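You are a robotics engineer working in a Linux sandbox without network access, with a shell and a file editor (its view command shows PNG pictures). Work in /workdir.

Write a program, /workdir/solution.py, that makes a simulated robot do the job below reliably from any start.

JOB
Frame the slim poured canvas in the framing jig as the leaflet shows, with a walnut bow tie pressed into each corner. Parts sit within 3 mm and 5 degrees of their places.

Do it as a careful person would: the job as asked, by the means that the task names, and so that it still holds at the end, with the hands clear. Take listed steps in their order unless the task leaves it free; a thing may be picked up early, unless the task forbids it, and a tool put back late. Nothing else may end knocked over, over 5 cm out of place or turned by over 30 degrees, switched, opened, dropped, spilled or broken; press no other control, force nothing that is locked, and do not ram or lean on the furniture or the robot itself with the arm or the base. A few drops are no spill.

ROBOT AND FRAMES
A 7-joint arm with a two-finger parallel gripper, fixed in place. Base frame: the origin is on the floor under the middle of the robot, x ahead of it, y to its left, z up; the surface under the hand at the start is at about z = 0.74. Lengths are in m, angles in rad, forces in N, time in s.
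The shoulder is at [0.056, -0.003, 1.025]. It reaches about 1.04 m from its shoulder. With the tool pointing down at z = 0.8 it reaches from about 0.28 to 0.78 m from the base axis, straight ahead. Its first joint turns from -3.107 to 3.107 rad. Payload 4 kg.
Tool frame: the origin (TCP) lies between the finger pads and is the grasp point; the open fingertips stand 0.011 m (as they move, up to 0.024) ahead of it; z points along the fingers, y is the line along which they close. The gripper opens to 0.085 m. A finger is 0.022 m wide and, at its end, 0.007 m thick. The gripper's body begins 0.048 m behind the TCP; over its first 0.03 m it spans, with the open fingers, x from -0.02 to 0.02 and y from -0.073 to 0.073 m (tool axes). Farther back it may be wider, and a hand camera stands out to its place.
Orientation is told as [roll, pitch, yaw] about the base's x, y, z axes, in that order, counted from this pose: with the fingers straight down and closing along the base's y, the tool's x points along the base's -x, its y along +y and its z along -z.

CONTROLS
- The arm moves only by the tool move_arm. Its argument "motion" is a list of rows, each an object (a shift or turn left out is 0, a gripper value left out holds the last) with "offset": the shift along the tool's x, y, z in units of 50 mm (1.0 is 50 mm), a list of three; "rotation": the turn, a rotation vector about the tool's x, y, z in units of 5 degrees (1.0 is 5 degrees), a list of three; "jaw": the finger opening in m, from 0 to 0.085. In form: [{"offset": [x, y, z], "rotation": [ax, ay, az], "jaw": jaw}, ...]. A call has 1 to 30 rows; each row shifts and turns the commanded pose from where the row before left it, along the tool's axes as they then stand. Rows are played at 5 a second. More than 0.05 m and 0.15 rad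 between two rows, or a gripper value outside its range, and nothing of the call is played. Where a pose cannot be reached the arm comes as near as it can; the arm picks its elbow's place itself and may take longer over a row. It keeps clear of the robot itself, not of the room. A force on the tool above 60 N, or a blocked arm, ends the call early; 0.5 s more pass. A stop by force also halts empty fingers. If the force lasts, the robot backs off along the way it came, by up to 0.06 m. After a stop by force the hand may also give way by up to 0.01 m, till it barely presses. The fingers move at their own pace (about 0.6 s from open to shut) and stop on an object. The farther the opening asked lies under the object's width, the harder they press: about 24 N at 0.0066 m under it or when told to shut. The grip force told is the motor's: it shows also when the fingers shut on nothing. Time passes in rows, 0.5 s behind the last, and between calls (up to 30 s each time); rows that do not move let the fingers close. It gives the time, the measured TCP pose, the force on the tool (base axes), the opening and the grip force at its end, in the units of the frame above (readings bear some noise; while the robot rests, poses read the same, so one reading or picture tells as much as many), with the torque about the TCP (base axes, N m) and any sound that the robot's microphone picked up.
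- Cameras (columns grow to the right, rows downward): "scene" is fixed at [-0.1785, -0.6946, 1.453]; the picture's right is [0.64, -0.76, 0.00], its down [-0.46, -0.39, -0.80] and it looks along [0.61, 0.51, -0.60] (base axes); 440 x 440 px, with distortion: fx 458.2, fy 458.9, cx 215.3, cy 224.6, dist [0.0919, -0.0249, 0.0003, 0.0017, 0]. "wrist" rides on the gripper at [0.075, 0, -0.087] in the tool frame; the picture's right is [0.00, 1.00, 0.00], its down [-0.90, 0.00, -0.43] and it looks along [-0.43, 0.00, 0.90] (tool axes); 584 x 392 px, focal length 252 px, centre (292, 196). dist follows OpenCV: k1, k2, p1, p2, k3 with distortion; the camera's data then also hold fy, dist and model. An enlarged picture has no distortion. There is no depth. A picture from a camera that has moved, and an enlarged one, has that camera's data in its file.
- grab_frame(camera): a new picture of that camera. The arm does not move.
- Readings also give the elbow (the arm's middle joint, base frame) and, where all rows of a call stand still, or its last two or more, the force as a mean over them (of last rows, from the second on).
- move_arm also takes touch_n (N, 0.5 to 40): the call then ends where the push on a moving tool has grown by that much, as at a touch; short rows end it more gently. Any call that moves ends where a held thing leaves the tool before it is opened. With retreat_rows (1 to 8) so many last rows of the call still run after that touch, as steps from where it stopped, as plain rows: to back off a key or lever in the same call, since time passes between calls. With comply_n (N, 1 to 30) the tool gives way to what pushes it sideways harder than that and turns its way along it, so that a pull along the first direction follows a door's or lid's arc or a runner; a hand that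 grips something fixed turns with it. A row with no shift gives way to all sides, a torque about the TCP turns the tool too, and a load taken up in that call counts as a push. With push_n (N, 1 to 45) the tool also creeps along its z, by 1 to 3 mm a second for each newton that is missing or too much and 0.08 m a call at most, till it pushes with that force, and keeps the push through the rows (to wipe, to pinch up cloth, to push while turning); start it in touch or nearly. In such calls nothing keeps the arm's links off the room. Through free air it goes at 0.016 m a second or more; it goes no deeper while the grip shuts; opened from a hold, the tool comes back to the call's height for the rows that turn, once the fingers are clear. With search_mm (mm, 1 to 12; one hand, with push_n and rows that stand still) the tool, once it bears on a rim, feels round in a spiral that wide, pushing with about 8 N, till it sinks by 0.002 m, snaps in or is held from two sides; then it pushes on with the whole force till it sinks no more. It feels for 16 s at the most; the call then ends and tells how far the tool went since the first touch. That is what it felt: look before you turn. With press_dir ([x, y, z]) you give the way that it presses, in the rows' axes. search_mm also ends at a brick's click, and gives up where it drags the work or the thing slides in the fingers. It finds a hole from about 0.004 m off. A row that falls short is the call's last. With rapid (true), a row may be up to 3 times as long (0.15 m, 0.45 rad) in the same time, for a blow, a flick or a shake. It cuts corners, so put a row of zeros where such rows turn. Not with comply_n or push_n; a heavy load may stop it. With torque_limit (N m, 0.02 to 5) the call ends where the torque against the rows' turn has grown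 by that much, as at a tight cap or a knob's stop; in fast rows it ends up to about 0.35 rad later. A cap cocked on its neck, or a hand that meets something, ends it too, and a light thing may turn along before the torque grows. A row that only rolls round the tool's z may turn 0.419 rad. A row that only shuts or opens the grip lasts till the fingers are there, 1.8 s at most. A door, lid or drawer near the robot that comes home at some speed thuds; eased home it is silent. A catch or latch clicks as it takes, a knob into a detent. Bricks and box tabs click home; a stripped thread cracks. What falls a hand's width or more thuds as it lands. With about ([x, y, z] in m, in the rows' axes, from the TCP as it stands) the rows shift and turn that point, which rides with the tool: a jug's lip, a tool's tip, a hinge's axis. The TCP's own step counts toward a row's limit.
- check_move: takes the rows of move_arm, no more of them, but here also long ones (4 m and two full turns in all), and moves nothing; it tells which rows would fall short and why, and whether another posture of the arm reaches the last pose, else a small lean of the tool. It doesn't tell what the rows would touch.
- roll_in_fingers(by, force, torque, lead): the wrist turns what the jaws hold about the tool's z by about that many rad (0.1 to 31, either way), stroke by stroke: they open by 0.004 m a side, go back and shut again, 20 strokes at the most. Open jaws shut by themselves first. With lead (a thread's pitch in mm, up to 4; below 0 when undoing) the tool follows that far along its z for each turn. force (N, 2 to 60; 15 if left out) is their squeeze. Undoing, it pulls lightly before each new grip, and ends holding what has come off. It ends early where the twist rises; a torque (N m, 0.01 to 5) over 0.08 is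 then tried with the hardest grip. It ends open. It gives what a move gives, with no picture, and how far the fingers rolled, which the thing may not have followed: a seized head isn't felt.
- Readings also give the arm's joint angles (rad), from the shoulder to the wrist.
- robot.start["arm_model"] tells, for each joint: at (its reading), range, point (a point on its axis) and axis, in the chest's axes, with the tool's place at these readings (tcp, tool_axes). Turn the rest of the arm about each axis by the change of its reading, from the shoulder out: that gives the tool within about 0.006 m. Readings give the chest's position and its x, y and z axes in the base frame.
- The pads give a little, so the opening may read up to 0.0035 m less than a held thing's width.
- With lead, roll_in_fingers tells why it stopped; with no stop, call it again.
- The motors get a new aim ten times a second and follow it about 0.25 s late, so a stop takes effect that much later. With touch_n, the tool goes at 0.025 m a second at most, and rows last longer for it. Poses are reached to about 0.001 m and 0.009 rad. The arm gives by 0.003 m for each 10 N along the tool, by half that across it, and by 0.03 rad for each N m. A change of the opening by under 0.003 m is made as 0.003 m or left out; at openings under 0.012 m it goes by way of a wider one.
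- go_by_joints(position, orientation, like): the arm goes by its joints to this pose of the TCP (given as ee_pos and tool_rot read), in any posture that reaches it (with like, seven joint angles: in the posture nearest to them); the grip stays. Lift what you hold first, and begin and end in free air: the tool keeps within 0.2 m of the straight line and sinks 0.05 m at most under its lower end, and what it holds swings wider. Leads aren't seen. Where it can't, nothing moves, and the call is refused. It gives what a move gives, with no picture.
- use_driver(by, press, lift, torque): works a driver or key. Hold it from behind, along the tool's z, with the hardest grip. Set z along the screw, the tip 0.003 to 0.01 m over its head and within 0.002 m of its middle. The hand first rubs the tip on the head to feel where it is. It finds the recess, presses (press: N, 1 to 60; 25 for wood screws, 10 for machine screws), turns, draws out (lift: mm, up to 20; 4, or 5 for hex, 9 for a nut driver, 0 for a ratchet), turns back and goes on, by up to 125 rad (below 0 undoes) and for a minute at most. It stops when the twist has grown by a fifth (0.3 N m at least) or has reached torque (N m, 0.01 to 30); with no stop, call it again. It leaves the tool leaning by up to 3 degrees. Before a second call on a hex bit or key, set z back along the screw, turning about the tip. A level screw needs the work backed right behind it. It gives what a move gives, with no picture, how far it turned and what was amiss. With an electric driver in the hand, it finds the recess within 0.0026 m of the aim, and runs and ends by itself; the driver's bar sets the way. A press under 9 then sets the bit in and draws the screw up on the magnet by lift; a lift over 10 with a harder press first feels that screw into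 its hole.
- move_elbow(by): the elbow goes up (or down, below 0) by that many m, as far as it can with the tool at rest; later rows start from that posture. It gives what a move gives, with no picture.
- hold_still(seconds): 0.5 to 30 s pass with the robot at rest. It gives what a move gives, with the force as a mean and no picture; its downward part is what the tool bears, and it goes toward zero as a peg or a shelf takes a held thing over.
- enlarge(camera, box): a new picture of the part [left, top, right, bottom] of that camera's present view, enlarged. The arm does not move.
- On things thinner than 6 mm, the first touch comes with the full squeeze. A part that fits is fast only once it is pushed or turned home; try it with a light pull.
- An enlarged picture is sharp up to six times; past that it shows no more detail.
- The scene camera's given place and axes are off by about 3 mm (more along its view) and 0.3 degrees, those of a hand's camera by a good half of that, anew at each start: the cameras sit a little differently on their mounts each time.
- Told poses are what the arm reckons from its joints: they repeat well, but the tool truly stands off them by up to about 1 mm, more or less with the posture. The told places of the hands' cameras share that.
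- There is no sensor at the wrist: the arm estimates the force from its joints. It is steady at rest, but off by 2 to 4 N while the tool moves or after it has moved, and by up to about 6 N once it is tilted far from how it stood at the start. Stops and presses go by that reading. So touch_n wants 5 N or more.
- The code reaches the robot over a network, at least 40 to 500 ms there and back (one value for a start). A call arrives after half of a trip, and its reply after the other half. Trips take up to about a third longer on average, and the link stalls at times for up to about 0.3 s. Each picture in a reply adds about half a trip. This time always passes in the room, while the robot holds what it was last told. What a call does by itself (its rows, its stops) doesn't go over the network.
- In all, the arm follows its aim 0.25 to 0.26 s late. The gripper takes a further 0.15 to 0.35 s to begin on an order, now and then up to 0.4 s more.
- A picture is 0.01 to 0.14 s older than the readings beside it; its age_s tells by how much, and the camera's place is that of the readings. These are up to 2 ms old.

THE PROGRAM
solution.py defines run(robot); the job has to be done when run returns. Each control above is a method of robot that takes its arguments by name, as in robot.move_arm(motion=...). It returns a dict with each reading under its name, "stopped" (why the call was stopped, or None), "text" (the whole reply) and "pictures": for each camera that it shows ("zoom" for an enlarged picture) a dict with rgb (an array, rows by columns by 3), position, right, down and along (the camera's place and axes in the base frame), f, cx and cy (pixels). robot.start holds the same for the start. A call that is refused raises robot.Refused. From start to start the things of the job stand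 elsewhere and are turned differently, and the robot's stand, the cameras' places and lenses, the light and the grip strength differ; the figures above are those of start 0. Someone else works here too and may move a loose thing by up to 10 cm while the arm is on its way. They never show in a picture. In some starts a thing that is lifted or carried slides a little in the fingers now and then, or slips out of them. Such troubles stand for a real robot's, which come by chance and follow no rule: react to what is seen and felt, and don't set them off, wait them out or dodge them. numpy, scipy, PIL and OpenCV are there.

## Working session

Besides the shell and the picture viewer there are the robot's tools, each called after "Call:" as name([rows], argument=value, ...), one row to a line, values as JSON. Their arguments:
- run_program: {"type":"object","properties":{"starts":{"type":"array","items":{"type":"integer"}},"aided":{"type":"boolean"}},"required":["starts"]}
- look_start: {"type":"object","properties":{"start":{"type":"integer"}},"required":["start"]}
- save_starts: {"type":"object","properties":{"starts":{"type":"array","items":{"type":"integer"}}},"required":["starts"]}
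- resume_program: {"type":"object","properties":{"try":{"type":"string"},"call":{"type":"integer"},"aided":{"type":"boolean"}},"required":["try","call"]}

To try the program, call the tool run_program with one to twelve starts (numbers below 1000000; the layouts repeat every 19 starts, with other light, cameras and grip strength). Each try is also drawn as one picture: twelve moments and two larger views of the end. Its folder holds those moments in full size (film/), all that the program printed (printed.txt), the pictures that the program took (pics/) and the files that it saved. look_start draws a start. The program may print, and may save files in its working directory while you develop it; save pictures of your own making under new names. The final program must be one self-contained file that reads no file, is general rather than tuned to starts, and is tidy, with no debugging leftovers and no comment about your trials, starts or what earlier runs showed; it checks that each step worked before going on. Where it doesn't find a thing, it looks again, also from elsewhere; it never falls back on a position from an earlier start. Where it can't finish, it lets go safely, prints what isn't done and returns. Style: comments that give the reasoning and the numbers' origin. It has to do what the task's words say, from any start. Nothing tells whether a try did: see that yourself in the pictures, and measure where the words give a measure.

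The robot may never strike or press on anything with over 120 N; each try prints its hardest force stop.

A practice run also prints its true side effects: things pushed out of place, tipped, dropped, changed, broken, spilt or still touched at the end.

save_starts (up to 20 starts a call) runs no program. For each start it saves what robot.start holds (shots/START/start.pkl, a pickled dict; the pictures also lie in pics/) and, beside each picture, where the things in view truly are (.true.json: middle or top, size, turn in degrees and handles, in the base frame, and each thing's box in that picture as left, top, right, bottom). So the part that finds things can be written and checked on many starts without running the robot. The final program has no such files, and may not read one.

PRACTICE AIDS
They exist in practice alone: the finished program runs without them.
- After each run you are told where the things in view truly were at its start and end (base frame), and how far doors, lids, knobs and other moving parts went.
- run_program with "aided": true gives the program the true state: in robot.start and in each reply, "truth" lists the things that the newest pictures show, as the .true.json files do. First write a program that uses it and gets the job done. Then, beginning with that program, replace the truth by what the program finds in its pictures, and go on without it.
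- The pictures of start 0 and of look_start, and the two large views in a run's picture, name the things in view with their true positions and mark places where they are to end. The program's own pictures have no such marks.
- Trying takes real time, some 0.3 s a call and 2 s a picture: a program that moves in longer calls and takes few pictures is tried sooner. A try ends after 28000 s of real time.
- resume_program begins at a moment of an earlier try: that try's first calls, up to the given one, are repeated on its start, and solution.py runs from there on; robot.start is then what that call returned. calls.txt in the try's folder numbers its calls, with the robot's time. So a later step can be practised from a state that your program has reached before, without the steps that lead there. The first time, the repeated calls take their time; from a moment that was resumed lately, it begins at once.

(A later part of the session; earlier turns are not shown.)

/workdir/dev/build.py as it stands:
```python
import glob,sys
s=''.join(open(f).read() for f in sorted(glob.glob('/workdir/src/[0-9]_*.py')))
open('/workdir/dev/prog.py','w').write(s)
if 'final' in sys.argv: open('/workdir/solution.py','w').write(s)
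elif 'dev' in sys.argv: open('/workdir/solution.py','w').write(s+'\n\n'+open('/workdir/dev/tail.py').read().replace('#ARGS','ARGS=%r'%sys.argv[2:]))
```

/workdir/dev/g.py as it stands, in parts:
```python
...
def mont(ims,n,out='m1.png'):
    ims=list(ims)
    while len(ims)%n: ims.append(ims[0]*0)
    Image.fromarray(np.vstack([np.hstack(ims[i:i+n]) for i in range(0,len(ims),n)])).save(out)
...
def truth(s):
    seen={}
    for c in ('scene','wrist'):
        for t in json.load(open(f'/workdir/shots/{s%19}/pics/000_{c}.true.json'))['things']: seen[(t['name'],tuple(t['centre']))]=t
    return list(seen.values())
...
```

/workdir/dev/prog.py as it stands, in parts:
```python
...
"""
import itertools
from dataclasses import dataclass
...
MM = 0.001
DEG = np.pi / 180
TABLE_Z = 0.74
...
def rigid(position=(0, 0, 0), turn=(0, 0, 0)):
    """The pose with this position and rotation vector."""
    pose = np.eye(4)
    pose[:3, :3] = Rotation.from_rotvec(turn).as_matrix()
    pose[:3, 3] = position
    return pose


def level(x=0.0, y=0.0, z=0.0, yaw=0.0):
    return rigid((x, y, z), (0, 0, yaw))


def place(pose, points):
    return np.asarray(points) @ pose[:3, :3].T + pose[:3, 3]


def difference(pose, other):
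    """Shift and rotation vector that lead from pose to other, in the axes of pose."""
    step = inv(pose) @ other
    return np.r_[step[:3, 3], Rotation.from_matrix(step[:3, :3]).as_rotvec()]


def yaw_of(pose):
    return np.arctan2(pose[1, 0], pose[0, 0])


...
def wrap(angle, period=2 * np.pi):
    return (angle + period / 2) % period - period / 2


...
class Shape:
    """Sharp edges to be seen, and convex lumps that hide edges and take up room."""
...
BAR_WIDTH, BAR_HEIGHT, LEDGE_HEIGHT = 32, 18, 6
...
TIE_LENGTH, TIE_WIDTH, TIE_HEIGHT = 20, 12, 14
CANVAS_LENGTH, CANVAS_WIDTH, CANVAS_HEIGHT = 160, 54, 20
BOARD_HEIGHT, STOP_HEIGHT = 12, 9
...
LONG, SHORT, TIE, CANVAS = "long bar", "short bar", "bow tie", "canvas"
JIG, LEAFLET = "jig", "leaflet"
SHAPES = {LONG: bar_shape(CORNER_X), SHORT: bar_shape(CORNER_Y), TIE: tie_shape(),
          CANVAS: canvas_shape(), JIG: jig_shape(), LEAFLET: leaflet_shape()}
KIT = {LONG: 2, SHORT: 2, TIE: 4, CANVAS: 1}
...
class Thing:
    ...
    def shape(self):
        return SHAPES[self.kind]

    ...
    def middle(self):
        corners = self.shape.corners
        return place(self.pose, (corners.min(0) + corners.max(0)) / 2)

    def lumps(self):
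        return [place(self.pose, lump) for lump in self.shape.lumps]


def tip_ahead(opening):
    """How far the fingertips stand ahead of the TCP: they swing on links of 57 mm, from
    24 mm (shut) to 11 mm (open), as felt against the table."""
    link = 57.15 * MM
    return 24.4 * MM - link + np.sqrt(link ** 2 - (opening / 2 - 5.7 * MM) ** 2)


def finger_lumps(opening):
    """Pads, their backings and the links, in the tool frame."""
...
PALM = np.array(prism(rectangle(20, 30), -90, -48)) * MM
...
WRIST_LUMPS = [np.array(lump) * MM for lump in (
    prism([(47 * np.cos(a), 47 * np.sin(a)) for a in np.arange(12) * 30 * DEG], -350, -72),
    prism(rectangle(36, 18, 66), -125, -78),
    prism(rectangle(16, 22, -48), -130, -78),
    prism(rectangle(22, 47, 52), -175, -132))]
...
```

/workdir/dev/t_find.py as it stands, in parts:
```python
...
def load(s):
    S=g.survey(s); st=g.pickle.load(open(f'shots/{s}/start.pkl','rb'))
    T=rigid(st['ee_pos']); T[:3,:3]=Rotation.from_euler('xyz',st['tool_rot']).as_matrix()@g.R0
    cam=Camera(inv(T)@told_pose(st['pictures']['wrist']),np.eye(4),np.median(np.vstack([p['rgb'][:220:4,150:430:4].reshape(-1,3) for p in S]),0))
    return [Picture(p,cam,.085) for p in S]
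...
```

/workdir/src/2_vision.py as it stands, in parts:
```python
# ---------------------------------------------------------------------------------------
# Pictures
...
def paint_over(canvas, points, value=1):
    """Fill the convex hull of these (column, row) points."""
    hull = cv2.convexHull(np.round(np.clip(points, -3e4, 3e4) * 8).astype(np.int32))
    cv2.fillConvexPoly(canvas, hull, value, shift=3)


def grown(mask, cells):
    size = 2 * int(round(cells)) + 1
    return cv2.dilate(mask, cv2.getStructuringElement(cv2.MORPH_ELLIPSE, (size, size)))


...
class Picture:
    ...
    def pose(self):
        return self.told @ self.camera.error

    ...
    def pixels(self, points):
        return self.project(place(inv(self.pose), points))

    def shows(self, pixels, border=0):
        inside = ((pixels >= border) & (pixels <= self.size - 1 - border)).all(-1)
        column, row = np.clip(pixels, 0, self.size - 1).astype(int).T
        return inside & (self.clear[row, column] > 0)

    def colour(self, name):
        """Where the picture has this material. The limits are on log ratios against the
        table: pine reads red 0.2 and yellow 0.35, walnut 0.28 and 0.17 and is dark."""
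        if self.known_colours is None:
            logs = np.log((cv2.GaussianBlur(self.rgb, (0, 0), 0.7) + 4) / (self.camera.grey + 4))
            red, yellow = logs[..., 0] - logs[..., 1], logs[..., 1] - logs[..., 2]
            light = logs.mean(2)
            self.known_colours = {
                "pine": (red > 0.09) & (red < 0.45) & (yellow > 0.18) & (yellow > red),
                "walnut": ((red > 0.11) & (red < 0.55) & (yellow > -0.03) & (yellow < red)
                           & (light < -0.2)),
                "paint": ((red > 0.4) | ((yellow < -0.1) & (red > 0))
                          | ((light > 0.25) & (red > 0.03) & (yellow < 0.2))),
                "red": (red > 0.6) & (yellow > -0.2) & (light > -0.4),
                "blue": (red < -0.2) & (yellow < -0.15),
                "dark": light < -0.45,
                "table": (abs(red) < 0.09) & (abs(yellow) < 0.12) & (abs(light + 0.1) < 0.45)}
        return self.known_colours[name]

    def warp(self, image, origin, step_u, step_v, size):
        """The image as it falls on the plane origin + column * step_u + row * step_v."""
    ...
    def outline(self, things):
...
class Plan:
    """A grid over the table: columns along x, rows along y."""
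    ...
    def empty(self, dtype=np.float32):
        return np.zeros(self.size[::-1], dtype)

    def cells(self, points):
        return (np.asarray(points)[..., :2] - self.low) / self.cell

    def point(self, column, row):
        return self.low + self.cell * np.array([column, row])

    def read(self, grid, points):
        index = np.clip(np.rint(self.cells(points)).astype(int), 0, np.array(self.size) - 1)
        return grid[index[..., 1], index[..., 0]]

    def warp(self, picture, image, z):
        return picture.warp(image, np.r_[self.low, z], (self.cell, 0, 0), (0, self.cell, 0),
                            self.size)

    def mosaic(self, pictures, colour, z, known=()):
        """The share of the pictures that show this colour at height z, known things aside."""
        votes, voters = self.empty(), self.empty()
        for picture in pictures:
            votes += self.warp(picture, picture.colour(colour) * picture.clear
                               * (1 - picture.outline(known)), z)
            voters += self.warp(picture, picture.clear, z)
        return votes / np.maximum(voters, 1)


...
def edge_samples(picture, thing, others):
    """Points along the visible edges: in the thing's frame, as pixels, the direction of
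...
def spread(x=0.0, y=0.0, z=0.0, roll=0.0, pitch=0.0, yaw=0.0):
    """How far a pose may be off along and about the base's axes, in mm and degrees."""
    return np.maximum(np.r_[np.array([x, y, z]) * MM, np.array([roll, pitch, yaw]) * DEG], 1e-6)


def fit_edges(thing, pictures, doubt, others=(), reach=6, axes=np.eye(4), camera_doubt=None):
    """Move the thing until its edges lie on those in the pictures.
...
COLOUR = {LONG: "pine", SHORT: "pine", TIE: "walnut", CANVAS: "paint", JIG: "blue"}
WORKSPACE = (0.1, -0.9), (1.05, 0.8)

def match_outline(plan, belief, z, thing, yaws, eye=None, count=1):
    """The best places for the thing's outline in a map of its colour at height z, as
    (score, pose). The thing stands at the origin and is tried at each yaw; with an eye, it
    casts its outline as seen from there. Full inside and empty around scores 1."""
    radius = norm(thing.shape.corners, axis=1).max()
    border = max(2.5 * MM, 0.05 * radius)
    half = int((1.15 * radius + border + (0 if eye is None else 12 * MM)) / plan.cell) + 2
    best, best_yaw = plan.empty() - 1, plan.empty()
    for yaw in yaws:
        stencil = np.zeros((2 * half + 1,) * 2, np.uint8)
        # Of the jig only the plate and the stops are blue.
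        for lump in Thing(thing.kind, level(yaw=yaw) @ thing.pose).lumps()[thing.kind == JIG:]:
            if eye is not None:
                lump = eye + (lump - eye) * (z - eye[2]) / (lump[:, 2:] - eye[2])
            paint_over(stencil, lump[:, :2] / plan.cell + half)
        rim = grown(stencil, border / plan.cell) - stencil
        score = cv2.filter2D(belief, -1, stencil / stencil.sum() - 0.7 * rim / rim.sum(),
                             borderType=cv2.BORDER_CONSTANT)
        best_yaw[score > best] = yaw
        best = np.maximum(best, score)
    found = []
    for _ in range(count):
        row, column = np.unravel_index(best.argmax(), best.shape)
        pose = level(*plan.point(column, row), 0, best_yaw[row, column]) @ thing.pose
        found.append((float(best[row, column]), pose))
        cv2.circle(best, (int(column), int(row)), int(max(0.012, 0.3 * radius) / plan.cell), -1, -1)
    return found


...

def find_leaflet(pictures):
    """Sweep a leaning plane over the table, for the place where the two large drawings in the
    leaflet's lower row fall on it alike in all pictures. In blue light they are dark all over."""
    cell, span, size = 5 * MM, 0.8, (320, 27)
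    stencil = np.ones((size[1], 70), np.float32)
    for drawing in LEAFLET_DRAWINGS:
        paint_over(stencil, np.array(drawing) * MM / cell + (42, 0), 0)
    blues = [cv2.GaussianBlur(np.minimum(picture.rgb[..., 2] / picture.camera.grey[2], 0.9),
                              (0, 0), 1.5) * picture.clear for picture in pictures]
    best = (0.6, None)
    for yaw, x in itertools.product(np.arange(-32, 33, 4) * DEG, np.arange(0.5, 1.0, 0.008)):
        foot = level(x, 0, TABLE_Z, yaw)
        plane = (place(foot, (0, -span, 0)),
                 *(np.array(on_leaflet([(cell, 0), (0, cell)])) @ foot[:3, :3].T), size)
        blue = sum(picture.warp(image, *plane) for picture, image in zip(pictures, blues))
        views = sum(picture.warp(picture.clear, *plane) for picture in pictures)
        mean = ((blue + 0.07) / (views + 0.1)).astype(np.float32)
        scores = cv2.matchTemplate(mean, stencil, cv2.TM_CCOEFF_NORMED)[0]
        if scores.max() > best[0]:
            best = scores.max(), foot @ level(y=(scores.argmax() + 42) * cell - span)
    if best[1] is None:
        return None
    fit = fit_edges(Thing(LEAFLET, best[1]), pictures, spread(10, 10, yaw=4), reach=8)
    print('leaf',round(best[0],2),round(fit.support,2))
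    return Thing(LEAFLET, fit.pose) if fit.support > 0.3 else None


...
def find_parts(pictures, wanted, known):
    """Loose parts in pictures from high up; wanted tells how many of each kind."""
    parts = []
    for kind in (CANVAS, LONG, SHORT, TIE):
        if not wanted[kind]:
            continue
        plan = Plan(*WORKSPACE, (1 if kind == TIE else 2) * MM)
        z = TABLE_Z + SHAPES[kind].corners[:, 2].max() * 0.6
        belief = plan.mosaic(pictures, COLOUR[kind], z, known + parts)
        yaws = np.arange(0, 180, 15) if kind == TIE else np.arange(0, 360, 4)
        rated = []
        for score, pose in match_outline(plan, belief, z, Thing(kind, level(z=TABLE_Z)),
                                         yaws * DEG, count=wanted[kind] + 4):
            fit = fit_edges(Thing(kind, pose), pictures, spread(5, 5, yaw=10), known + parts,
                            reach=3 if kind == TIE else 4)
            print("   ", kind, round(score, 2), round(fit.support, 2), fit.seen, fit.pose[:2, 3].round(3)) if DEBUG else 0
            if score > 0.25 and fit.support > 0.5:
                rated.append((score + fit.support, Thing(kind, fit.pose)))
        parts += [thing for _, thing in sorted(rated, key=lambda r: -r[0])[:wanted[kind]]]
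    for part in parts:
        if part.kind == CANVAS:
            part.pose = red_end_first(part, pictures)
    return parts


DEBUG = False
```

```bash
cd /workdir && sed -i "/print('leaf'/d" src/2_vision.py && python dev/build.py && cat >> dev/g.py <<'E'
def overlay(pic,things,zoom=1,crop=None,others=()):
    import prog as P
    im=pic.rgb.astype('u1'); off=np.zeros(2)
    if crop is not None:
        c,r=crop; off=np.round(np.array(c)-r); im=cv2.getRectSubPix(im,(2*r+1,2*r+1),tuple(map(float,off+r)))
    im=cv2.resize(im,None,fx=zoom,fy=zoom,interpolation=cv2.INTER_CUBIC)
    for t in things:
        _,p,_,_=P.edge_samples(pic,t,[o for o in list(things)+list(others) if o is not t])
        for a in p: cv2.circle(im,tuple(np.round((a-off+.5)*zoom-.5).astype(int)),0 if zoom==1 else 1,(0,255,0),-1)
    return im
E
cat > dev/t_can.py <<'E'
import sys,time; sys.path.insert(0,'dev')
from t_find import *
ims=[]
for s in (4,0,8,2):
    P=load(s); t=[t for t in g.truth(s) if 'canvas' in t['name']][0]
    th=Thing(CANVAS,level(*t['centre'][:2],.74,(t['yaw']+180)*DEG))
    V=sorted([p for p in P if p.shows(p.pixels(th.middle[None]))[0]],key=lambda p:norm(p.pose[:3,3]-th.middle))[:4]
    while len(V)<4: V.append(V[0])
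    for p in V: ims.append(g.overlay(p,[th],2,(p.pixels(th.middle),80)))
g.mont(ims,4)
E
python dev/t_can.py; python dev/t_find.py -v 4
```

```text
    canvas 0.43 0.32 221 [0.811 0.249]
    canvas 0.35 0.3 212 [0.809 0.271]
    canvas 0.33 0.32 259 [0.782 0.243]
    canvas 0.32 0.43 211 [0.83  0.258]
    canvas 0.31 0.36 241 [0.782 0.27 ]
    long bar 0.87 0.94 528 [0.515 0.247]
    long bar 0.76 0.78 675 [0.366 0.213]
    long bar 0.7 0.58 529 [0.525 0.274]
    long bar 0.69 0.6 494 [0.529 0.209]
    long bar 0.67 0.43 244 [ 0.59 -0.68]
    long bar 0.64 0.49 224 [ 0.642 -0.679]
    short bar 0.83 0.87 291 [0.445 0.004]
    short bar 0.81 0.84 260 [ 0.611 -0.274]
    short bar 0.67 0.59 253 [ 0.621 -0.264]
    short bar 0.65 0.51 138 [ 0.643 -0.678]
    short bar 0.64 0.39 137 [ 0.581 -0.679]
    short bar 0.64 0.51 122 [ 0.699 -0.678]
    bow tie 0.66 0.9 47 [ 0.443 -0.343]
    bow tie 0.64 0.8 46 [ 0.626 -0.377]
    bow tie 0.63 0.81 98 [ 0.334 -0.114]
    bow tie 0.62 0.31 63 [0.73  0.249]
    bow tie 0.6 0.65 61 [0.729 0.269]
    bow tie 0.59 0.88 39 [ 0.728 -0.413]
    bow tie 0.56 0.0 15 [ 0.87  -0.814]
    bow tie 0.53 0.29 45 [0.729 0.232]
4 8 [ 0.594 -0.029] 90.1 (array([ 0.855, -0.107]), 6) l1/0 l1/0 s1/-0 s0/0 b2/-2 b0/2 b1/4 b3/1 2 5 8s
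```

View /workdir/m1.png

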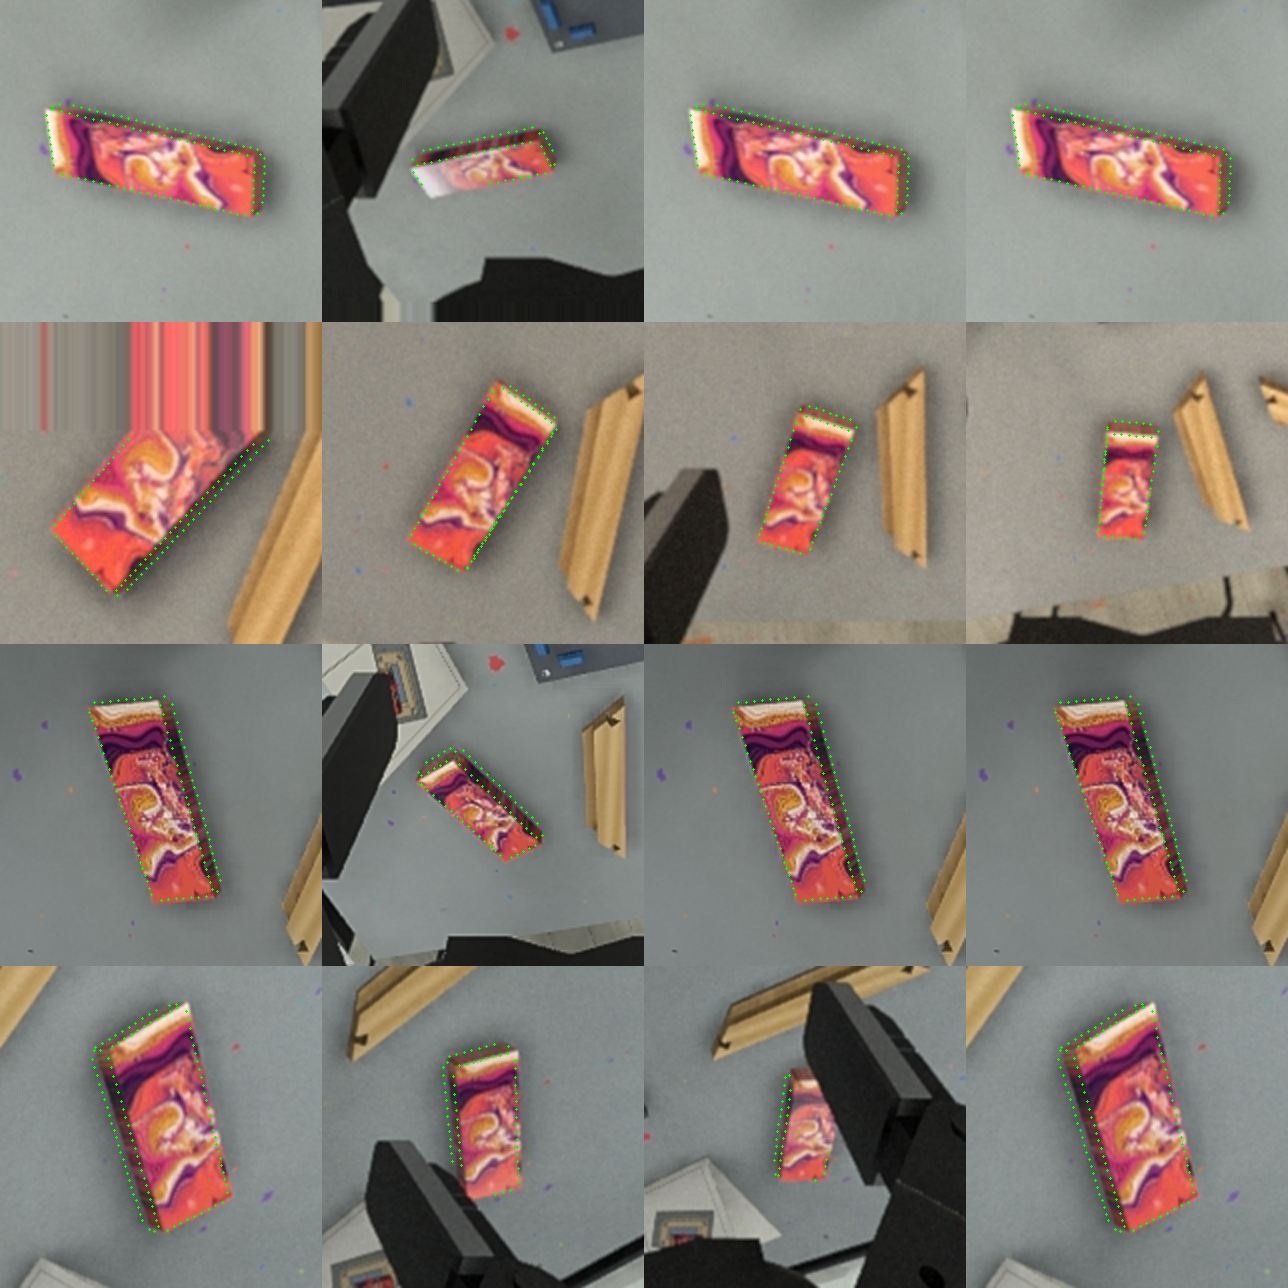

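```bash
cd /workdir && cat > dev/t_can2.py <<'E'
import sys,time; sys.path.insert(0,'dev')
from t_find import *
ims=[]
for s in (4,0,8,2):
    P=load(s); t=[t for t in g.truth(s) if 'canvas' in t['name']][0]
    th=Thing(CANVAS,level(*t['centre'][:2],.74,(t['yaw']+180)*DEG))
    plan=Plan(th.middle[:2]-.13,th.middle[:2]+.13,.001)
    for c in ('paint','pine','table','walnut'):
        m=plan.mosaic(P,c,.752); im=np.dstack([m*255]*3).astype('u1')[:260,:260].copy()
        cv2.polylines(im,[plan.cells(th.lumps()[0][:4]).astype('i4')],1,(0,255,0)); ims.append(im)
g.mont(ims,4)
E
python dev/t_can2.py
```

```text
(no output)
```

View /workdir/m1.png

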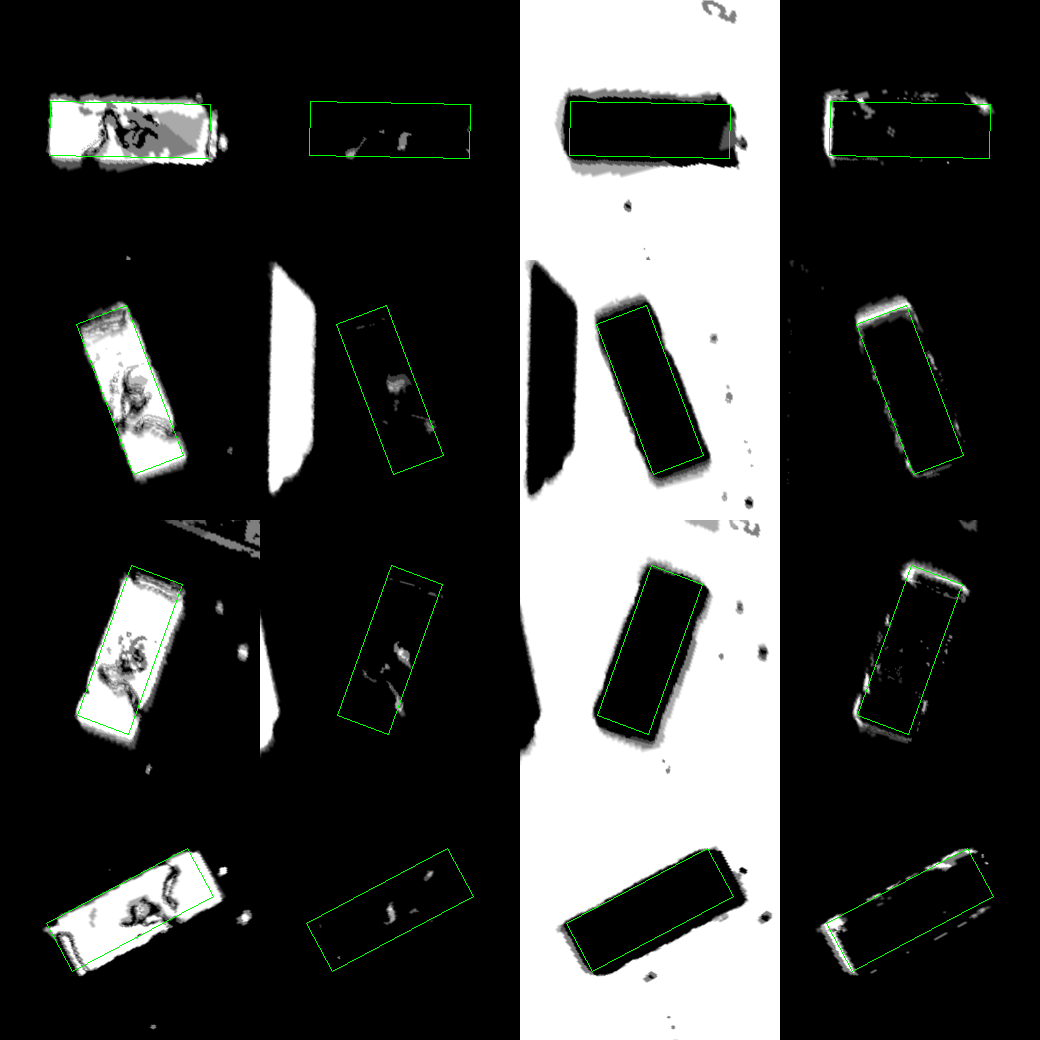

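```bash
cd /workdir && python - <<'E'
s=open('src/2_vision.py').read()
a=s.index('            self.known_colours = {'); b=s.index('        return self.known_colours[name]')
s=s[:a]+'''            table = (abs(red) < 0.09) & (abs(yellow) < 0.12) & (abs(light + 0.1) < 0.45)
            pine = (red > 0.09) & (red < 0.45) & (yellow > 0.18) & (yellow > red)
            self.known_colours = {
                "table": table, "pine": pine, "paint": (red > 0.03) & ~table & ~pine,
                "walnut": ((red > 0.11) & (red < 0.55) & (yellow > -0.03) & (yellow < red)
                           & (light < -0.2)),
                "red": (red > 0.6) & (yellow > -0.2) & (light > -0.4),
                "blue": (red < -0.2) & (yellow < -0.15)}
'''+s[b:]
a=s.index('    def mosaic'); b=s.index('# ------',a)
s=s[:a]+'''    def mosaic(self, pictures, colour, low, high, known=()):
        """The share of the pictures that show this colour both at the low and at the high
        level, known things aside: so a thing between these levels leaves just its footprint."""
        votes, voters = self.empty(), self.empty()
        for picture in pictures:
            mask = picture.colour(colour) * picture.clear * (1 - picture.outline(known))
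            votes += self.warp(picture, mask, low) * self.warp(picture, mask, high)
            voters += (self.warp(picture, picture.clear, low)
                       * self.warp(picture, picture.clear, high))
        return votes / np.maximum(voters, 1)


'''+s[b:]
a=s.index('def match_outline'); b=s.index('def find_leaflet')
s=s[:a]+'''def match_outline(plan, belief, thing, yaws, count=1):
    """The best places for the thing's footprint in a map of its colour, as (score, pose).
    The thing stands at the origin and is tried at each yaw. Full inside and empty around
    scores 1."""
    radius = norm(thing.shape.corners, axis=1).max()
    border = max(2.5 * MM, 0.05 * radius)
    half = int((radius + border) / plan.cell) + 2
    best, best_yaw = plan.empty() - 1, plan.empty()
    for yaw in yaws:
        stencil = np.zeros((2 * half + 1,) * 2, np.uint8)
        # Of the jig only the plate and the stops are blue.
        for lump in Thing(thing.kind, level(yaw=yaw) @ thing.pose).lumps()[thing.kind == JIG:]:
            paint_over(stencil, lump[:, :2] / plan.cell + half)
        rim = grown(stencil, border / plan.cell) - stencil
        score = cv2.filter2D(belief, -1, stencil / stencil.sum() - 0.7 * rim / rim.sum(),
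                             borderType=cv2.BORDER_CONSTANT)
        best_yaw[score > best] = yaw
        best = np.maximum(best, score)
    found = []
    for _ in range(count):
        row, column = np.unravel_index(best.argmax(), best.shape)
        pose = level(*plan.point(column, row), 0, best_yaw[row, column]) @ thing.pose
        found.append((float(best[row, column]), pose))
        # No second thing has its middle inside this one.
        taken = np.zeros(best.shape, np.uint8)
        paint_over(taken, plan.cells(place(pose, thing.shape.corners)))
        best[grown(taken, 4 * MM / plan.cell) > 0] = -1
    return found


def find_jig(pictures):
    plan, z = Plan(*WORKSPACE, 2 * MM), TABLE_Z + BOARD_HEIGHT * MM
    belief = plan.mosaic(pictures, COLOUR[JIG], z + 2 * MM, z + 5 * MM)
    # Its x is taken toward the robot's left, which is the left in the leaflet's drawings.
    (score, pose), = match_outline(plan, belief, Thing(JIG, level(z=z)), np.arange(0, 180, 2) * DEG)
    fit = fit_edges(Thing(JIG, pose), pictures, spread(9, 9, yaw=5), reach=4)
    return Thing(JIG, fit.pose) if score > 0.4 and fit.support > 0.4 else None


'''+s[b:]
s=s.replace('''        z = TABLE_Z + SHAPES[kind].corners[:, 2].max() * 0.6
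        belief = plan.mosaic(pictures, COLOUR[kind], z, known + parts)''','''        top = TABLE_Z + SHAPES[kind].corners[:, 2].max()
        belief = plan.mosaic(pictures, COLOUR[kind], TABLE_Z + 2 * MM, top - 2 * MM, known + parts)''').replace("match_outline(plan, belief, z, Thing(kind","match_outline(plan, belief, Thing(kind")
open('src/2_vision.py','w').write(s)
E
python dev/build.py; python dev/t_find.py -v 0 1 2 3 4 5 6 7 8 9 10 11 12 > /tmp/o.txt; grep -v '^   ' /tmp/o.txt; awk '/^   /{k=$1; if($1!="canvas"){s=$3;u=$4}else{s=$2;u=$3}; if(k!=p){printf "\n%s:",k}; p=k; if(u>.4)printf " %s/%s",s,u}' /tmp/o.txt | sort
```

```text
0 9 [ 0.545 -0.132] 90.0 (array([ 0.799, -0.248]), -2) c2/-180 l1/0 l1/-0 s2/-0 s1/0 b2/-0 b2/2 b2/1 b2/-2 3 4 9s
1 9 [0.548 0.169] 89.9 (array([0.849, 0.081]), -1) c3/179 l3/0 l3/0 s4/-0 s4/-1 b3/2 b4/0 b4/-5 b4/1 3 4 9s
2 9 [0.547 0.173] 90.1 (array([0.855, 0.143]), 6) c7/180 l3/-0 l3/0 s3/-0 s4/-0 b4/-1 b4/-1 b3/-0 b3/-4 3 5 10s
3 9 [ 0.545 -0.177] 89.9 (array([ 0.845, -0.241]), 9) c2/-179 l4/-0 l3/1 s4/-0 s4/1 b4/-1 b3/8 b3/-3 b2/-2 3 4 10s
4 9 [ 0.594 -0.029] 90.1 (array([ 0.855, -0.107]), 6) c1/-179 l1/0 l0/0 s1/-0 s0/0 b1/-4 b2/-2 b3/1 b1/1 3 4 9s
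5 9 [ 0.596 -0.13 ] 90.2 (array([ 0.885, -0.15 ]), -3) c2/-180 l1/0 l2/-0 s1/-0 s1/1 b1/-1 b1/1 b2/-3 b2/-1 3 4 9s
6 9 [ 0.543 -0.179] 90.0 (array([ 0.847, -0.172]), -4) c3/-180 l2/1 l1/-0 s4/0 s1/0 b3/2 b3/-4 b3/-1 b3/-3 2 4 9s
7 9 [ 0.545 -0.08 ] 89.9 (array([ 0.82 , -0.145]), 0) c0/-180 l1/-0 l0/0 s0/0 s1/0 b1/1 b1/-1 b1/-7 b1/6 3 4 10s
8 9 [ 0.545 -0.077] 90.3 (array([ 0.821, -0.139]), 6) c3/-180 l3/0 l4/0 s3/0 s3/1 b3/0 b4/1 b4/5 b3/1 2 4 9s
9 9 [ 0.592 -0.029] 90.0 (array([ 0.892, -0.05 ]), 4) c5/-180 l2/-0 l1/-0 s7/0 s3/0 b1/-3 b5/1 b2/-1 b4/9 3 5 10s
10 9 [ 0.598 -0.13 ] 89.9 (array([ 0.819, -0.078]), -2) c2/180 l4/0 l3/-0 s3/-1 s3/-0 b3/-1 b3/-3 b3/3 b4/-5 3 4 10s
11 9 [ 0.593 -0.08 ] 90.1 (array([ 0.884, -0.1  ]), 6) c1/-179 l2/-0 l1/-0 s0/0 s0/-0 b2/5 b1/-1 b2/-6 b1/-3 3 5 9s
12 9 [ 0.543 -0.082] 89.8 (array([ 0.828, -0.013]), 3) c3/180 l3/-0 l2/-0 s2/0 s1/-0 b1/-0 b3/0 b2/-5 b2/-2 3 4 9s

bow: 0.53/0.96 0.5/0.84 0.48/0.86 0.45/0.9 0.08/0.56 0.08/0.42
bow: 0.54/0.42 0.52/0.96 0.48/0.84 0.42/0.91 0.34/0.86
bow: 0.56/0.77 0.55/0.75 0.46/0.94 0.45/0.96 0.1/0.47 0.07/0.57
bow: 0.56/0.9 0.54/0.94 0.54/0.86 0.5/0.88
bow: 0.61/0.92 0.6/0.91 0.51/0.77 0.51/1.0
bow: 0.61/0.96 0.61/0.86 0.58/0.98 0.54/0.95
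bow: 0.62/0.95 0.6/0.95 0.6/1.0 0.56/0.83
bow: 0.63/0.98 0.61/0.9 0.59/0.8 0.53/0.73
bow: 0.64/0.89 0.59/0.87 0.57/0.91 0.56/0.91
bow: 0.65/0.98 0.63/0.95 0.62/0.97 0.59/0.98 0.33/0.75 0.32/0.47
bow: 0.67/1.0 0.66/0.94 0.56/0.98 0.47/0.91 0.11/0.64 0.11/0.62 0.1/0.42
bow: 0.72/0.97 0.68/0.99 0.67/0.97 0.67/0.97 0.23/0.65 0.16/0.55 0.16/0.53
bow: 0.74/0.98 0.64/0.84 0.63/0.92 0.57/0.98 0.18/0.63 0.14/0.52 0.13/0.48 0.12/0.68
canvas: 0.62/0.86 0.24/0.43
canvas: 0.62/0.97 0.28/0.63
canvas: 0.63/0.83 0.3/0.47
canvas: 0.63/0.9 0.31/0.46 0.3/0.56
canvas: 0.65/0.76 0.32/0.56 0.26/0.41
canvas: 0.65/0.93
canvas: 0.66/0.85 0.32/0.51 0.31/0.49
canvas: 0.67/0.82 0.27/0.52
canvas: 0.67/0.88 0.28/0.53
canvas: 0.68/0.55
canvas: 0.68/0.9 0.26/0.49
canvas: 0.72/0.93 0.27/0.48
canvas: 0.75/0.74 0.28/0.45
long: 0.82/0.89 0.8/0.9 0.5/0.62 0.4/0.55 0.38/0.49
long: 0.85/0.88 0.82/0.65 0.41/0.52
long: 0.86/0.85 0.81/0.93 0.5/0.59 0.43/0.62 0.41/0.45 0.4/0.41
long: 0.87/0.85 0.85/0.75 0.42/0.43
long: 0.87/0.91 0.86/0.85 0.5/0.52
long: 0.88/0.9 0.88/0.82 0.47/0.45 0.41/0.6
long: 0.88/0.97 0.87/0.96 0.49/0.43 0.48/0.53 0.4/0.52
long: 0.89/0.78 0.88/0.94 0.48/0.5 0.4/0.48
long: 0.89/0.91 0.83/0.79 0.44/0.46 0.37/0.42
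long: 0.9/0.96 0.83/0.94 0.47/0.44
long: 0.91/0.96 0.86/0.67 0.46/0.56 0.38/0.46 0.38/0.44
long: 0.91/0.97 0.91/1.0 0.5/0.59 0.43/0.57 0.42/0.43 0.39/0.45
long: 0.92/0.98 0.87/0.96 0.51/0.46 0.42/0.61
short: 0.81/0.77 0.79/0.94 0.49/0.41 0.48/0.73
short: 0.81/0.78 0.77/0.99 0.6/0.44 0.54/0.53 0.51/0.54
short: 0.83/0.82 0.82/0.83 0.62/0.41 0.56/0.56
short: 0.84/0.98 0.82/0.75 0.63/0.43 0.56/0.41 0.54/0.52 0.52/0.55
short: 0.85/0.87 0.84/0.92 0.64/0.47 0.53/0.51
short: 0.85/0.93 0.84/0.84 0.61/0.47 0.55/0.59
short: 0.85/0.94 0.8/0.95 0.53/0.59 0.52/0.54 0.49/0.6
short: 0.86/0.75 0.84/0.87 0.54/0.59 0.5/0.55 0.48/0.62
short: 0.86/0.97 0.81/0.63 0.57/0.44 0.53/0.73 0.51/0.49 0.49/0.48
short: 0.87/0.73 0.84/0.96 0.54/0.63 0.49/0.48 0.48/0.45
short: 0.88/0.85 0.82/0.84 0.63/0.49 0.54/0.53
short: 0.88/0.9 0.86/0.96 0.61/0.44 0.53/0.55
short: 0.88/0.98 0.87/0.99 0.6/0.44 0.59/0.43 0.53/0.55 0.5/0.43
```

```bash
cd /workdir && python - <<'E'
import pickle, numpy as np
for s in (0,1,5):
    st=pickle.load(open(f'shots/{s}/start.pkl','rb'))
    if s==0:
        print([k for k in st]); print(st['arm_model'])
    print(st['chest position'], st['chest axes'], st['joint angles'], st['ee_pos'], st['tool_rot'])
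for s in range(19):
    st=pickle.load(open(f'shots/{s}/start.pkl','rb')); print(s,st['ee_pos'],st['joint angles'][6],st['chest position'])
E
```

```text
['stopped', 'text', 'time_s', 'ee_pos', 'tool_rot', 'force', 'wrist_torque', 'grip_width', 'grip_force', 'joint angles', 'elbow', 'chest position', 'chest axes', 'pictures', 'arm_model']
{'at': [-0.88122, 0.25918, 0.01222, 1.45019, -0.00332, 1.43152, -2.24781], 'range': [[-3.05433, 3.05433], [-2.19911, 2.19911], [-3.05433, 3.05433], [0.03491, 2.53073], [-3.05433, 3.05433], [-2.04204, 2.04204], [-3.05433, 3.05433]], 'point': [[0.06, 0.0, -0.1284], [0.0559, -0.0034, 0.0], [0.0852, -0.0491, 0.2034], [0.1245, -0.0867, 0.4067], [0.2589, -0.2435, 0.3779], [0.3248, -0.3252, 0.3632], [0.325, -0.3252, 0.1958]], 'axis': [[0.0, 0.0, 1.0], [0.7715, 0.6363, 0.0], [-0.1631, 0.1978, -0.9666], [0.779, 0.6271, -0.0031], [-0.6207, 0.7718, 0.1382], [0.7792, 0.6267, 0.0001], [-0.0005, 0.0005, 1.0]], 'slides': [False, False, False, False, False, False, False], 'tcp': [0.3251, -0.3252, 0.0537], 'tool_axes': [[-1.0, -0.0003, -0.0005], [-0.0003, 1.0, -0.0005], [0.0005, -0.0005, -1.0]]}
[-0.0002, -0.0001, 1.0247] [[1.0, -0.0002, 0.0], [0.0002, 1.0, 0.0], [0.0, 0.0, 1.0]] [-0.881, 0.26, 0.012, 1.45, -0.003, 1.431, -2.248] [0.325, -0.3253, 1.0784] [0.0, 0.0, 0.0]
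[-0.0001, 0.0001, 1.0247] [[1.0, -0.0002, 0.0], [0.0002, 1.0, 0.0], [0.0, 0.0, 1.0]] [-0.384, 0.41, -1.11, 1.48, 0.368, 1.477, 2.41] [0.4377, 0.1436, 1.0766] [0.0, -0.002, -0.005]
[-0.0001, -0.0001, 1.0248] [[1.0, -0.0002, 0.0], [0.0002, 1.0, 0.0], [0.0, 0.0, 1.0]] [0.115, 0.227, 0.419, 1.562, -0.093, 1.374, -2.829] [0.4523, -0.0832, 1.0623] [0.0, 0.0, 0.0]
0 [0.325, -0.3253, 1.0784] -2.248 [-0.0002, -0.0001, 1.0247]
1 [0.4377, 0.1436, 1.0766] 2.41 [-0.0001, 0.0001, 1.0247]
2 [0.2643, 0.3758, 1.064] 2.056 [0.0001, 0.0001, 1.0248]
3 [0.4661, -0.0875, 1.0888] -2.791 [0.0, -0.0001, 1.0248]
4 [0.3599, -0.3068, 0.9963] -2.328 [0.0, -0.0001, 1.0249]
5 [0.4523, -0.0832, 1.0623] -2.829 [-0.0001, -0.0001, 1.0248]
6 [0.4668, 0.1784, 1.0583] 2.463 [0.0, 0.0, 1.0249]
7 [0.5144, 0.0857, 1.0426] 2.485 [-0.0001, 0.0001, 1.0247]
8 [0.3871, -0.2482, 1.0865] -2.409 [0.0, 0.0001, 1.0247]
9 [0.5359, 0.0917, 1.0155] 2.538 [-0.0001, -0.0, 1.0249]
10 [0.3597, -0.4055, 0.9847] -2.079 [-0.0001, -0.0, 1.0247]
11 [0.4713, -0.2712, 1.0674] -2.368 [-0.0, -0.0001, 1.0247]
12 [0.4815, -0.1794, 0.9912] -2.454 [-0.0, 0.0001, 1.0249]
13 [0.5148, -0.1172, 0.9855] -2.557 [-0.0, -0.0002, 1.0247]
14 [0.4629, -0.2854, 1.0139] -2.344 [0.0, -0.0002, 1.0248]
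15 [0.5094, -0.0699, 1.0673] -2.808 [-0.0, 0.0, 1.0249]
16 [0.3272, -0.3223, 1.0873] -2.246 [0.0, -0.0, 1.0249]
17 [0.4567, 0.0521, 1.0458] 2.621 [-0.0, -0.0, 1.0246]
18 [0.3173, 0.3505, 1.0609] 2.192 [-0.0002, -0.0001, 1.0249]
```

```bash
cd /workdir && cat > src/3_arm.py <<'E'


# ---------------------------------------------------------------------------------------
# The arm
# ---------------------------------------------------------------------------------------

DOWN = rigid(turn=(0, np.pi, 0))    # the tool at orientation [0, 0, 0]
OPEN, SHUT = 0.085, 0.0
# From the robot's arm model: where its first two axes meet, and the lengths of its links.
SHOULDER = np.array([0.06, 0.0, 1.0247])
UPPER_ARM, FOREARM, WRIST_TO_TCP = 0.4208, 0.3145, 0.3095


class Surprise(Exception):
    """Things are not as believed: the hand has to come clear and look again."""


def wrist_twist(pose):
    """The last joint's angle at this pose with the elbow up, or None if it is out of reach."""
    reach = pose[:3, 3] - WRIST_TO_TCP * pose[:3, 2] - SHOULDER
    distance = norm(reach)
    if not 0.255 < distance < UPPER_ARM + FOREARM - 0.008:
        return None
    elbow_axis = np.array([-reach[1], reach[0], 0]) / norm(reach[:2])
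    sag = np.arccos((distance ** 2 + FOREARM ** 2 - UPPER_ARM ** 2) / (2 * distance * FOREARM))
    forearm = (np.cos(sag) * reach + np.sin(sag) * np.cross(elbow_axis, reach)) / distance
    wrist_axis = np.cross(forearm, pose[:3, 2])
    # The wrist bends by 2.04 rad at most, and spins about when it comes near to straight.
    if not 0.25 < np.arccos(forearm @ pose[:3, 2]) < 2.0 or wrist_axis @ elbow_axis < 0:
        return None
    return np.arctan2(wrist_axis @ -pose[:3, 0], wrist_axis @ -pose[:3, 1])


def reachable(pose):
    """The last joint ends at 3.05 rad; 0.2 rad are left for the elbow's own choice."""
    twist = wrist_twist(pose)
    return twist is not None and abs(twist) < 2.85


def to_polar(pose):
    """Radius, azimuth, height, yaw, and the tool's lean in the axes turned by that yaw."""
    x, y = pose[:2, 3] - SHOULDER[:2]
    axis = np.cross((0, 0, -1), pose[:3, 2])
    lean = axis / np.sinc(np.arcsin(min(norm(axis), 1)) / np.pi)
    yaw = yaw_of(rigid(turn=-lean) @ pose @ DOWN)
    return np.r_[np.hypot(x, y), np.arctan2(y, x), pose[2, 3], yaw,
                 place(level(yaw=-yaw), lean)[:2]]


def from_polar(radius, azimuth, z, yaw, lean_x=0.0, lean_y=0.0):
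    x, y = SHOULDER[:2] + radius * np.array([np.cos(azimuth), np.sin(azimuth)])
    return level(x, y, z, yaw) @ rigid(turn=(lean_x, lean_y, 0)) @ DOWN


def route(start, goal, twist=None):
    """Poses a row apart that swing round the shoulder from start to goal, or None.

    The hand turns the way that keeps the last joint off its ends; twist is that joint's
    reading at the start, if the arm stands there.
    """
    first, last = to_polar(start), to_polar(goal)
    if twist is None:
        twist = wrist_twist(start)
    if twist is None or wrist_twist(goal) is None:
        return None
    # For an upright tool the joint's angle is the yaw less the azimuth, but for half a turn.
    turn = wrist_twist(goal) - twist + last[1] - first[1]
    last[3] = first[3] + turn + wrap(last[3] - first[3] - turn)
    change = last - first
    length = norm([change[0], change[1] * max(first[0], last[0]), change[2]])
    count = int(max(length / 0.035, norm(change[3:]) / 0.13)) + 1
    poses = [from_polar(*(first + change * (i + 1) / count)) for i in range(count)]
    return poses if all(wrist_twist(pose) is not None for pose in poses) else None


def lifted(pose, by):
    return level(z=by) @ pose


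class Arm:
    """Turns poses into rows. Rows go on from the commanded pose, so that is kept as aim."""

    def __init__(self, robot):
        self.robot = robot
        self.jaw = OPEN
        self.read(robot.start)
        self.aim = self.pose

    def read(self, reply):
        turn = Rotation.from_euler("xyz", reply["tool_rot"]).as_rotvec()
        self.pose = rigid(reply["ee_pos"], turn) @ DOWN
        self.opening, self.twist = reply["grip_width"], reply["joint angles"][6]
        self.force = np.array(reply["force"])
        return reply

    def play(self, poses, jaw=None, **options):
        """Go through these poses. Tells why the arm stopped short, if it did."""
        self.jaw = self.jaw if jaw is None else jaw
        for first in range(0, len(poses), 30):
            path = [self.aim] + poses[first:first + 30]
            steps = [difference(a, b) for a, b in zip(path, path[1:])]
            rows = [{"offset": (step[:3] / 0.05).tolist(), "jaw": float(self.jaw),
                     "rotation": (step[3:] / (5 * DEG)).tolist()} for step in steps]
            reply = self.read(self.robot.move_arm(motion=rows, **options))
            self.aim = path[-1]
            if reply["stopped"] or "push_n" in options:
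                # The commanded pose now lies on the way, as far along as the tool got.
                way = [a @ rigid(share * step[:3], share * step[3:])
                       for a, step in zip(path, steps) for share in np.linspace(0, 1, 100)]
                self.aim = min(way, key=lambda pose: norm(pose[:3, 3] - self.pose[:3, 3]))
            lag = difference(self.aim, self.pose)
            if norm(lag[:3]) > 6 * MM or norm(lag[3:]) > 0.04:
                self.aim = self.pose
                return reply["stopped"] or "it fell short"
            if reply["stopped"]:
                return reply["stopped"]
        return None

    def way_to(self, goal):
        poses = route(self.aim, goal, self.twist)
        if poses is None:
            raise Surprise("a pose is out of reach")
        return poses

    def follow(self, poses, jaw=None, **options):
        """Go through free air. The last row stands still, for the arm to settle."""
        why = self.play(poses + poses[-1:], jaw, **options)
        if why:
            raise Surprise(f"the arm stopped: {why}")

    def go(self, goal, jaw=None, **options):
        self.follow(self.way_to(goal), jaw, **options)

    def feel(self, goal, newtons=6):
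        """Go slowly toward the goal, until something is touched. 6 N is the lightest touch
        that stands out from the error of the force reading."""
        return self.play(self.way_to(goal), touch_n=newtons)

    def set_jaw(self, jaw):
        self.play([self.aim], jaw)
E
cat > src/4_room.py <<'E'


# ---------------------------------------------------------------------------------------
# Room for the hand, and grips
# ---------------------------------------------------------------------------------------

@functools.lru_cache(maxsize=None)
def skin(shape):
    """Points all over a shape, closer together than a finger is thick (or, on the leaflet,
    than the margin that is kept from it)."""
    spacing = (8 if shape is SHAPES[LEAFLET] else 2.5) * MM
    points = []
    for lump in shape.lumps:
        for a, b, c in lump[ConvexHull(lump).simplices]:
            n = int(1.5 * max(norm(b - a), norm(c - a), norm(c - b)) / spacing) + 1
            i, j = np.triu_indices(n + 1)
            points.append(a + np.outer(i, b - a) / n + np.outer(n - j, c - a) / n)
    points = np.vstack(points)
    return points[np.unique(np.round(points / spacing), axis=0, return_index=True)[1]]


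@functools.lru_cache(maxsize=None)
def hand_shape(opening_mm):
    return Shape([], [lump / MM for lump in finger_lumps(opening_mm * MM) + [PALM] + WRIST_LUMPS])


class Room:
    """What the hand and its load must keep off: the table, things, and loose points."""
    AMPLE = 15 * MM

    def __init__(self, things, points):
        self.points = np.vstack([place(thing.pose, skin(thing.shape)) for thing in things]
                                + [points])

    def gap(self, shape, pose, over_table=1.0 * MM):
        """The least distance from the shape to anything, up to AMPLE; below 0 they overlap."""
        corners = place(pose, shape.corners)
        low, high = corners.min(0) - self.AMPLE, corners.max(0) + self.AMPLE
        if corners[:, 2].min() < TABLE_Z + over_table:
            return -self.AMPLE
        near = self.points[self.points[:, 2] > low[2]]
        near = place(inv(pose), near[((near > low) & (near < high)).all(1)])
        gap = self.AMPLE
        for lump, faces in zip(shape.lumps, shape.faces):
            inside = near[((near > lump.min(0) - gap) & (near < lump.max(0) + gap)).all(1)]
            if len(inside):
                gap = min(gap, (inside @ faces[:, :3].T + faces[:, 3]).max(1).min())
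        return gap

    def hand_gap(self, tool, *openings):
        return min(self.gap(hand_shape(round(opening / MM)), tool) for opening in openings)


@dataclass(eq=False)
class Grip:
    tool: np.ndarray    # the tool's pose in the part's frame
    width: float
    cost: float         # 0 for the grip that suits the part best
    fine: bool          # upright and shallow enough to set the part into its place


def grips(kind):
    """The ways to take a part. The hand may pitch about the line on which the fingers close,
    which leaves the pads flat on the part and lets the arm reach farther out."""
    # Rows of (closing direction, width, heights of the fingertips over the part's foot), with
    # the first height the best. A bar is taken above its ledge, or above the jig's board if it
    # lies against that. The canvas and the ties sink into the frame, so a shallow grip it is.
    sides = {LONG: [(0, BAR_WIDTH, (8, 13.5))], SHORT: [(0, BAR_WIDTH, (8, 13.5))],
             CANVAS: [(0, CANVAS_WIDTH, (13.5, 5))],
             TIE: [(90, TIE_LENGTH, (7.5, 2)), (0, TIE_WIDTH, (2,))]}[kind]
    # The camera sees up to 95 mm along the tool's x, so a long bar is best taken off its middle.
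    best, farthest = {LONG: (25, 75), SHORT: (0, 22), CANVAS: (0, 60), TIE: (0, 0)}[kind]
    shifts = sorted({best, *range(-farthest, farthest + 1, 15 if farthest > 30 else 11)})
    # A tie may have fallen on its side or end; pitching through 90 degrees stands it up again.
    pitches = range(-180, 180, 15) if kind == TIE else range(-45, 46, 15)
    middle = TIE_HEIGHT / 2 if kind == TIE else 12
    found = []
    for (direction, width, heights), flip, shift, pitch in itertools.product(
            sides, (0, 180), shifts, pitches):
        lean = wrap(pitch, 90) * DEG
        for rank, height in enumerate(heights):
            # The lower corner of the 22 mm wide fingertip comes down to that height.
            back = (height + 11 * abs(np.sin(lean)) - middle) / np.cos(lean)
            tool = (level(z=middle * MM, yaw=(direction + flip) * DEG) @ level(x=-shift * MM)
                    @ rigid(turn=(0, pitch * DEG, 0)) @ DOWN
                    @ level(z=-back * MM - tip_ahead(width * MM)))
            fine = (pitch == 0 and width == sides[0][1] and abs(shift - best) <= 40
                    and (rank == 0 or kind in (LONG, SHORT)))
            found.append(Grip(tool, width * MM, abs(shift - best) / 40 + rank * (1 if fine else 0.3),
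                              fine))
    return found


GRIPS = {kind: grips(kind) for kind in KIT}
E
sed -i 's/^import itertools/import functools\nimport itertools/' src/1_shapes.py
python - <<'E'
s=open('/workdir/src/2_vision.py').read()
s=s.replace('\n\nDEBUG = False\n','').replace('\n\nDEBUG = False','')
import re
s=re.sub(r'\n *print\("   ", kind.*DEBUG else 0','',s)
s=s.rstrip('\n')+'\n'
open('/workdir/src/2_vision.py','w').write(s)
E
python dev/build.py; cd dev; python - <<'E'
import time; t=time.time()
from prog import *
print(time.time()-t,{k:len(v) for k,v in GRIPS.items()})
for k in SHAPES: t=time.time(); print(k,len(skin(SHAPES[k])),time.time()-t)
print(wrist_twist(level(.325,-.3253,1.0784)@DOWN), wrist_twist(level(.3599,-.3068,.9963)@DOWN),wrist_twist(level(.5,0,.9,2.0)@DOWN))
p=from_polar(.7,.3,.8,2,.2,-.3); print(to_polar(p))
E
```

```text
0.7564067840576172 {'long bar': 336, 'short bar': 140, 'bow tie': 144, 'canvas': 252}
long bar 5840 0.26216816902160645
short bar 2870 0.05423307418823242
bow tie 215 0.005269765853881836
canvas 4194 0.02918696403503418
jig 19963 0.23069286346435547
leaflet 5931 0.02409505844116211
2.254396147630354 2.344821979018435 1.1415926535897931
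[ 0.7  0.3  0.8  2.   0.2 -0.3]
```

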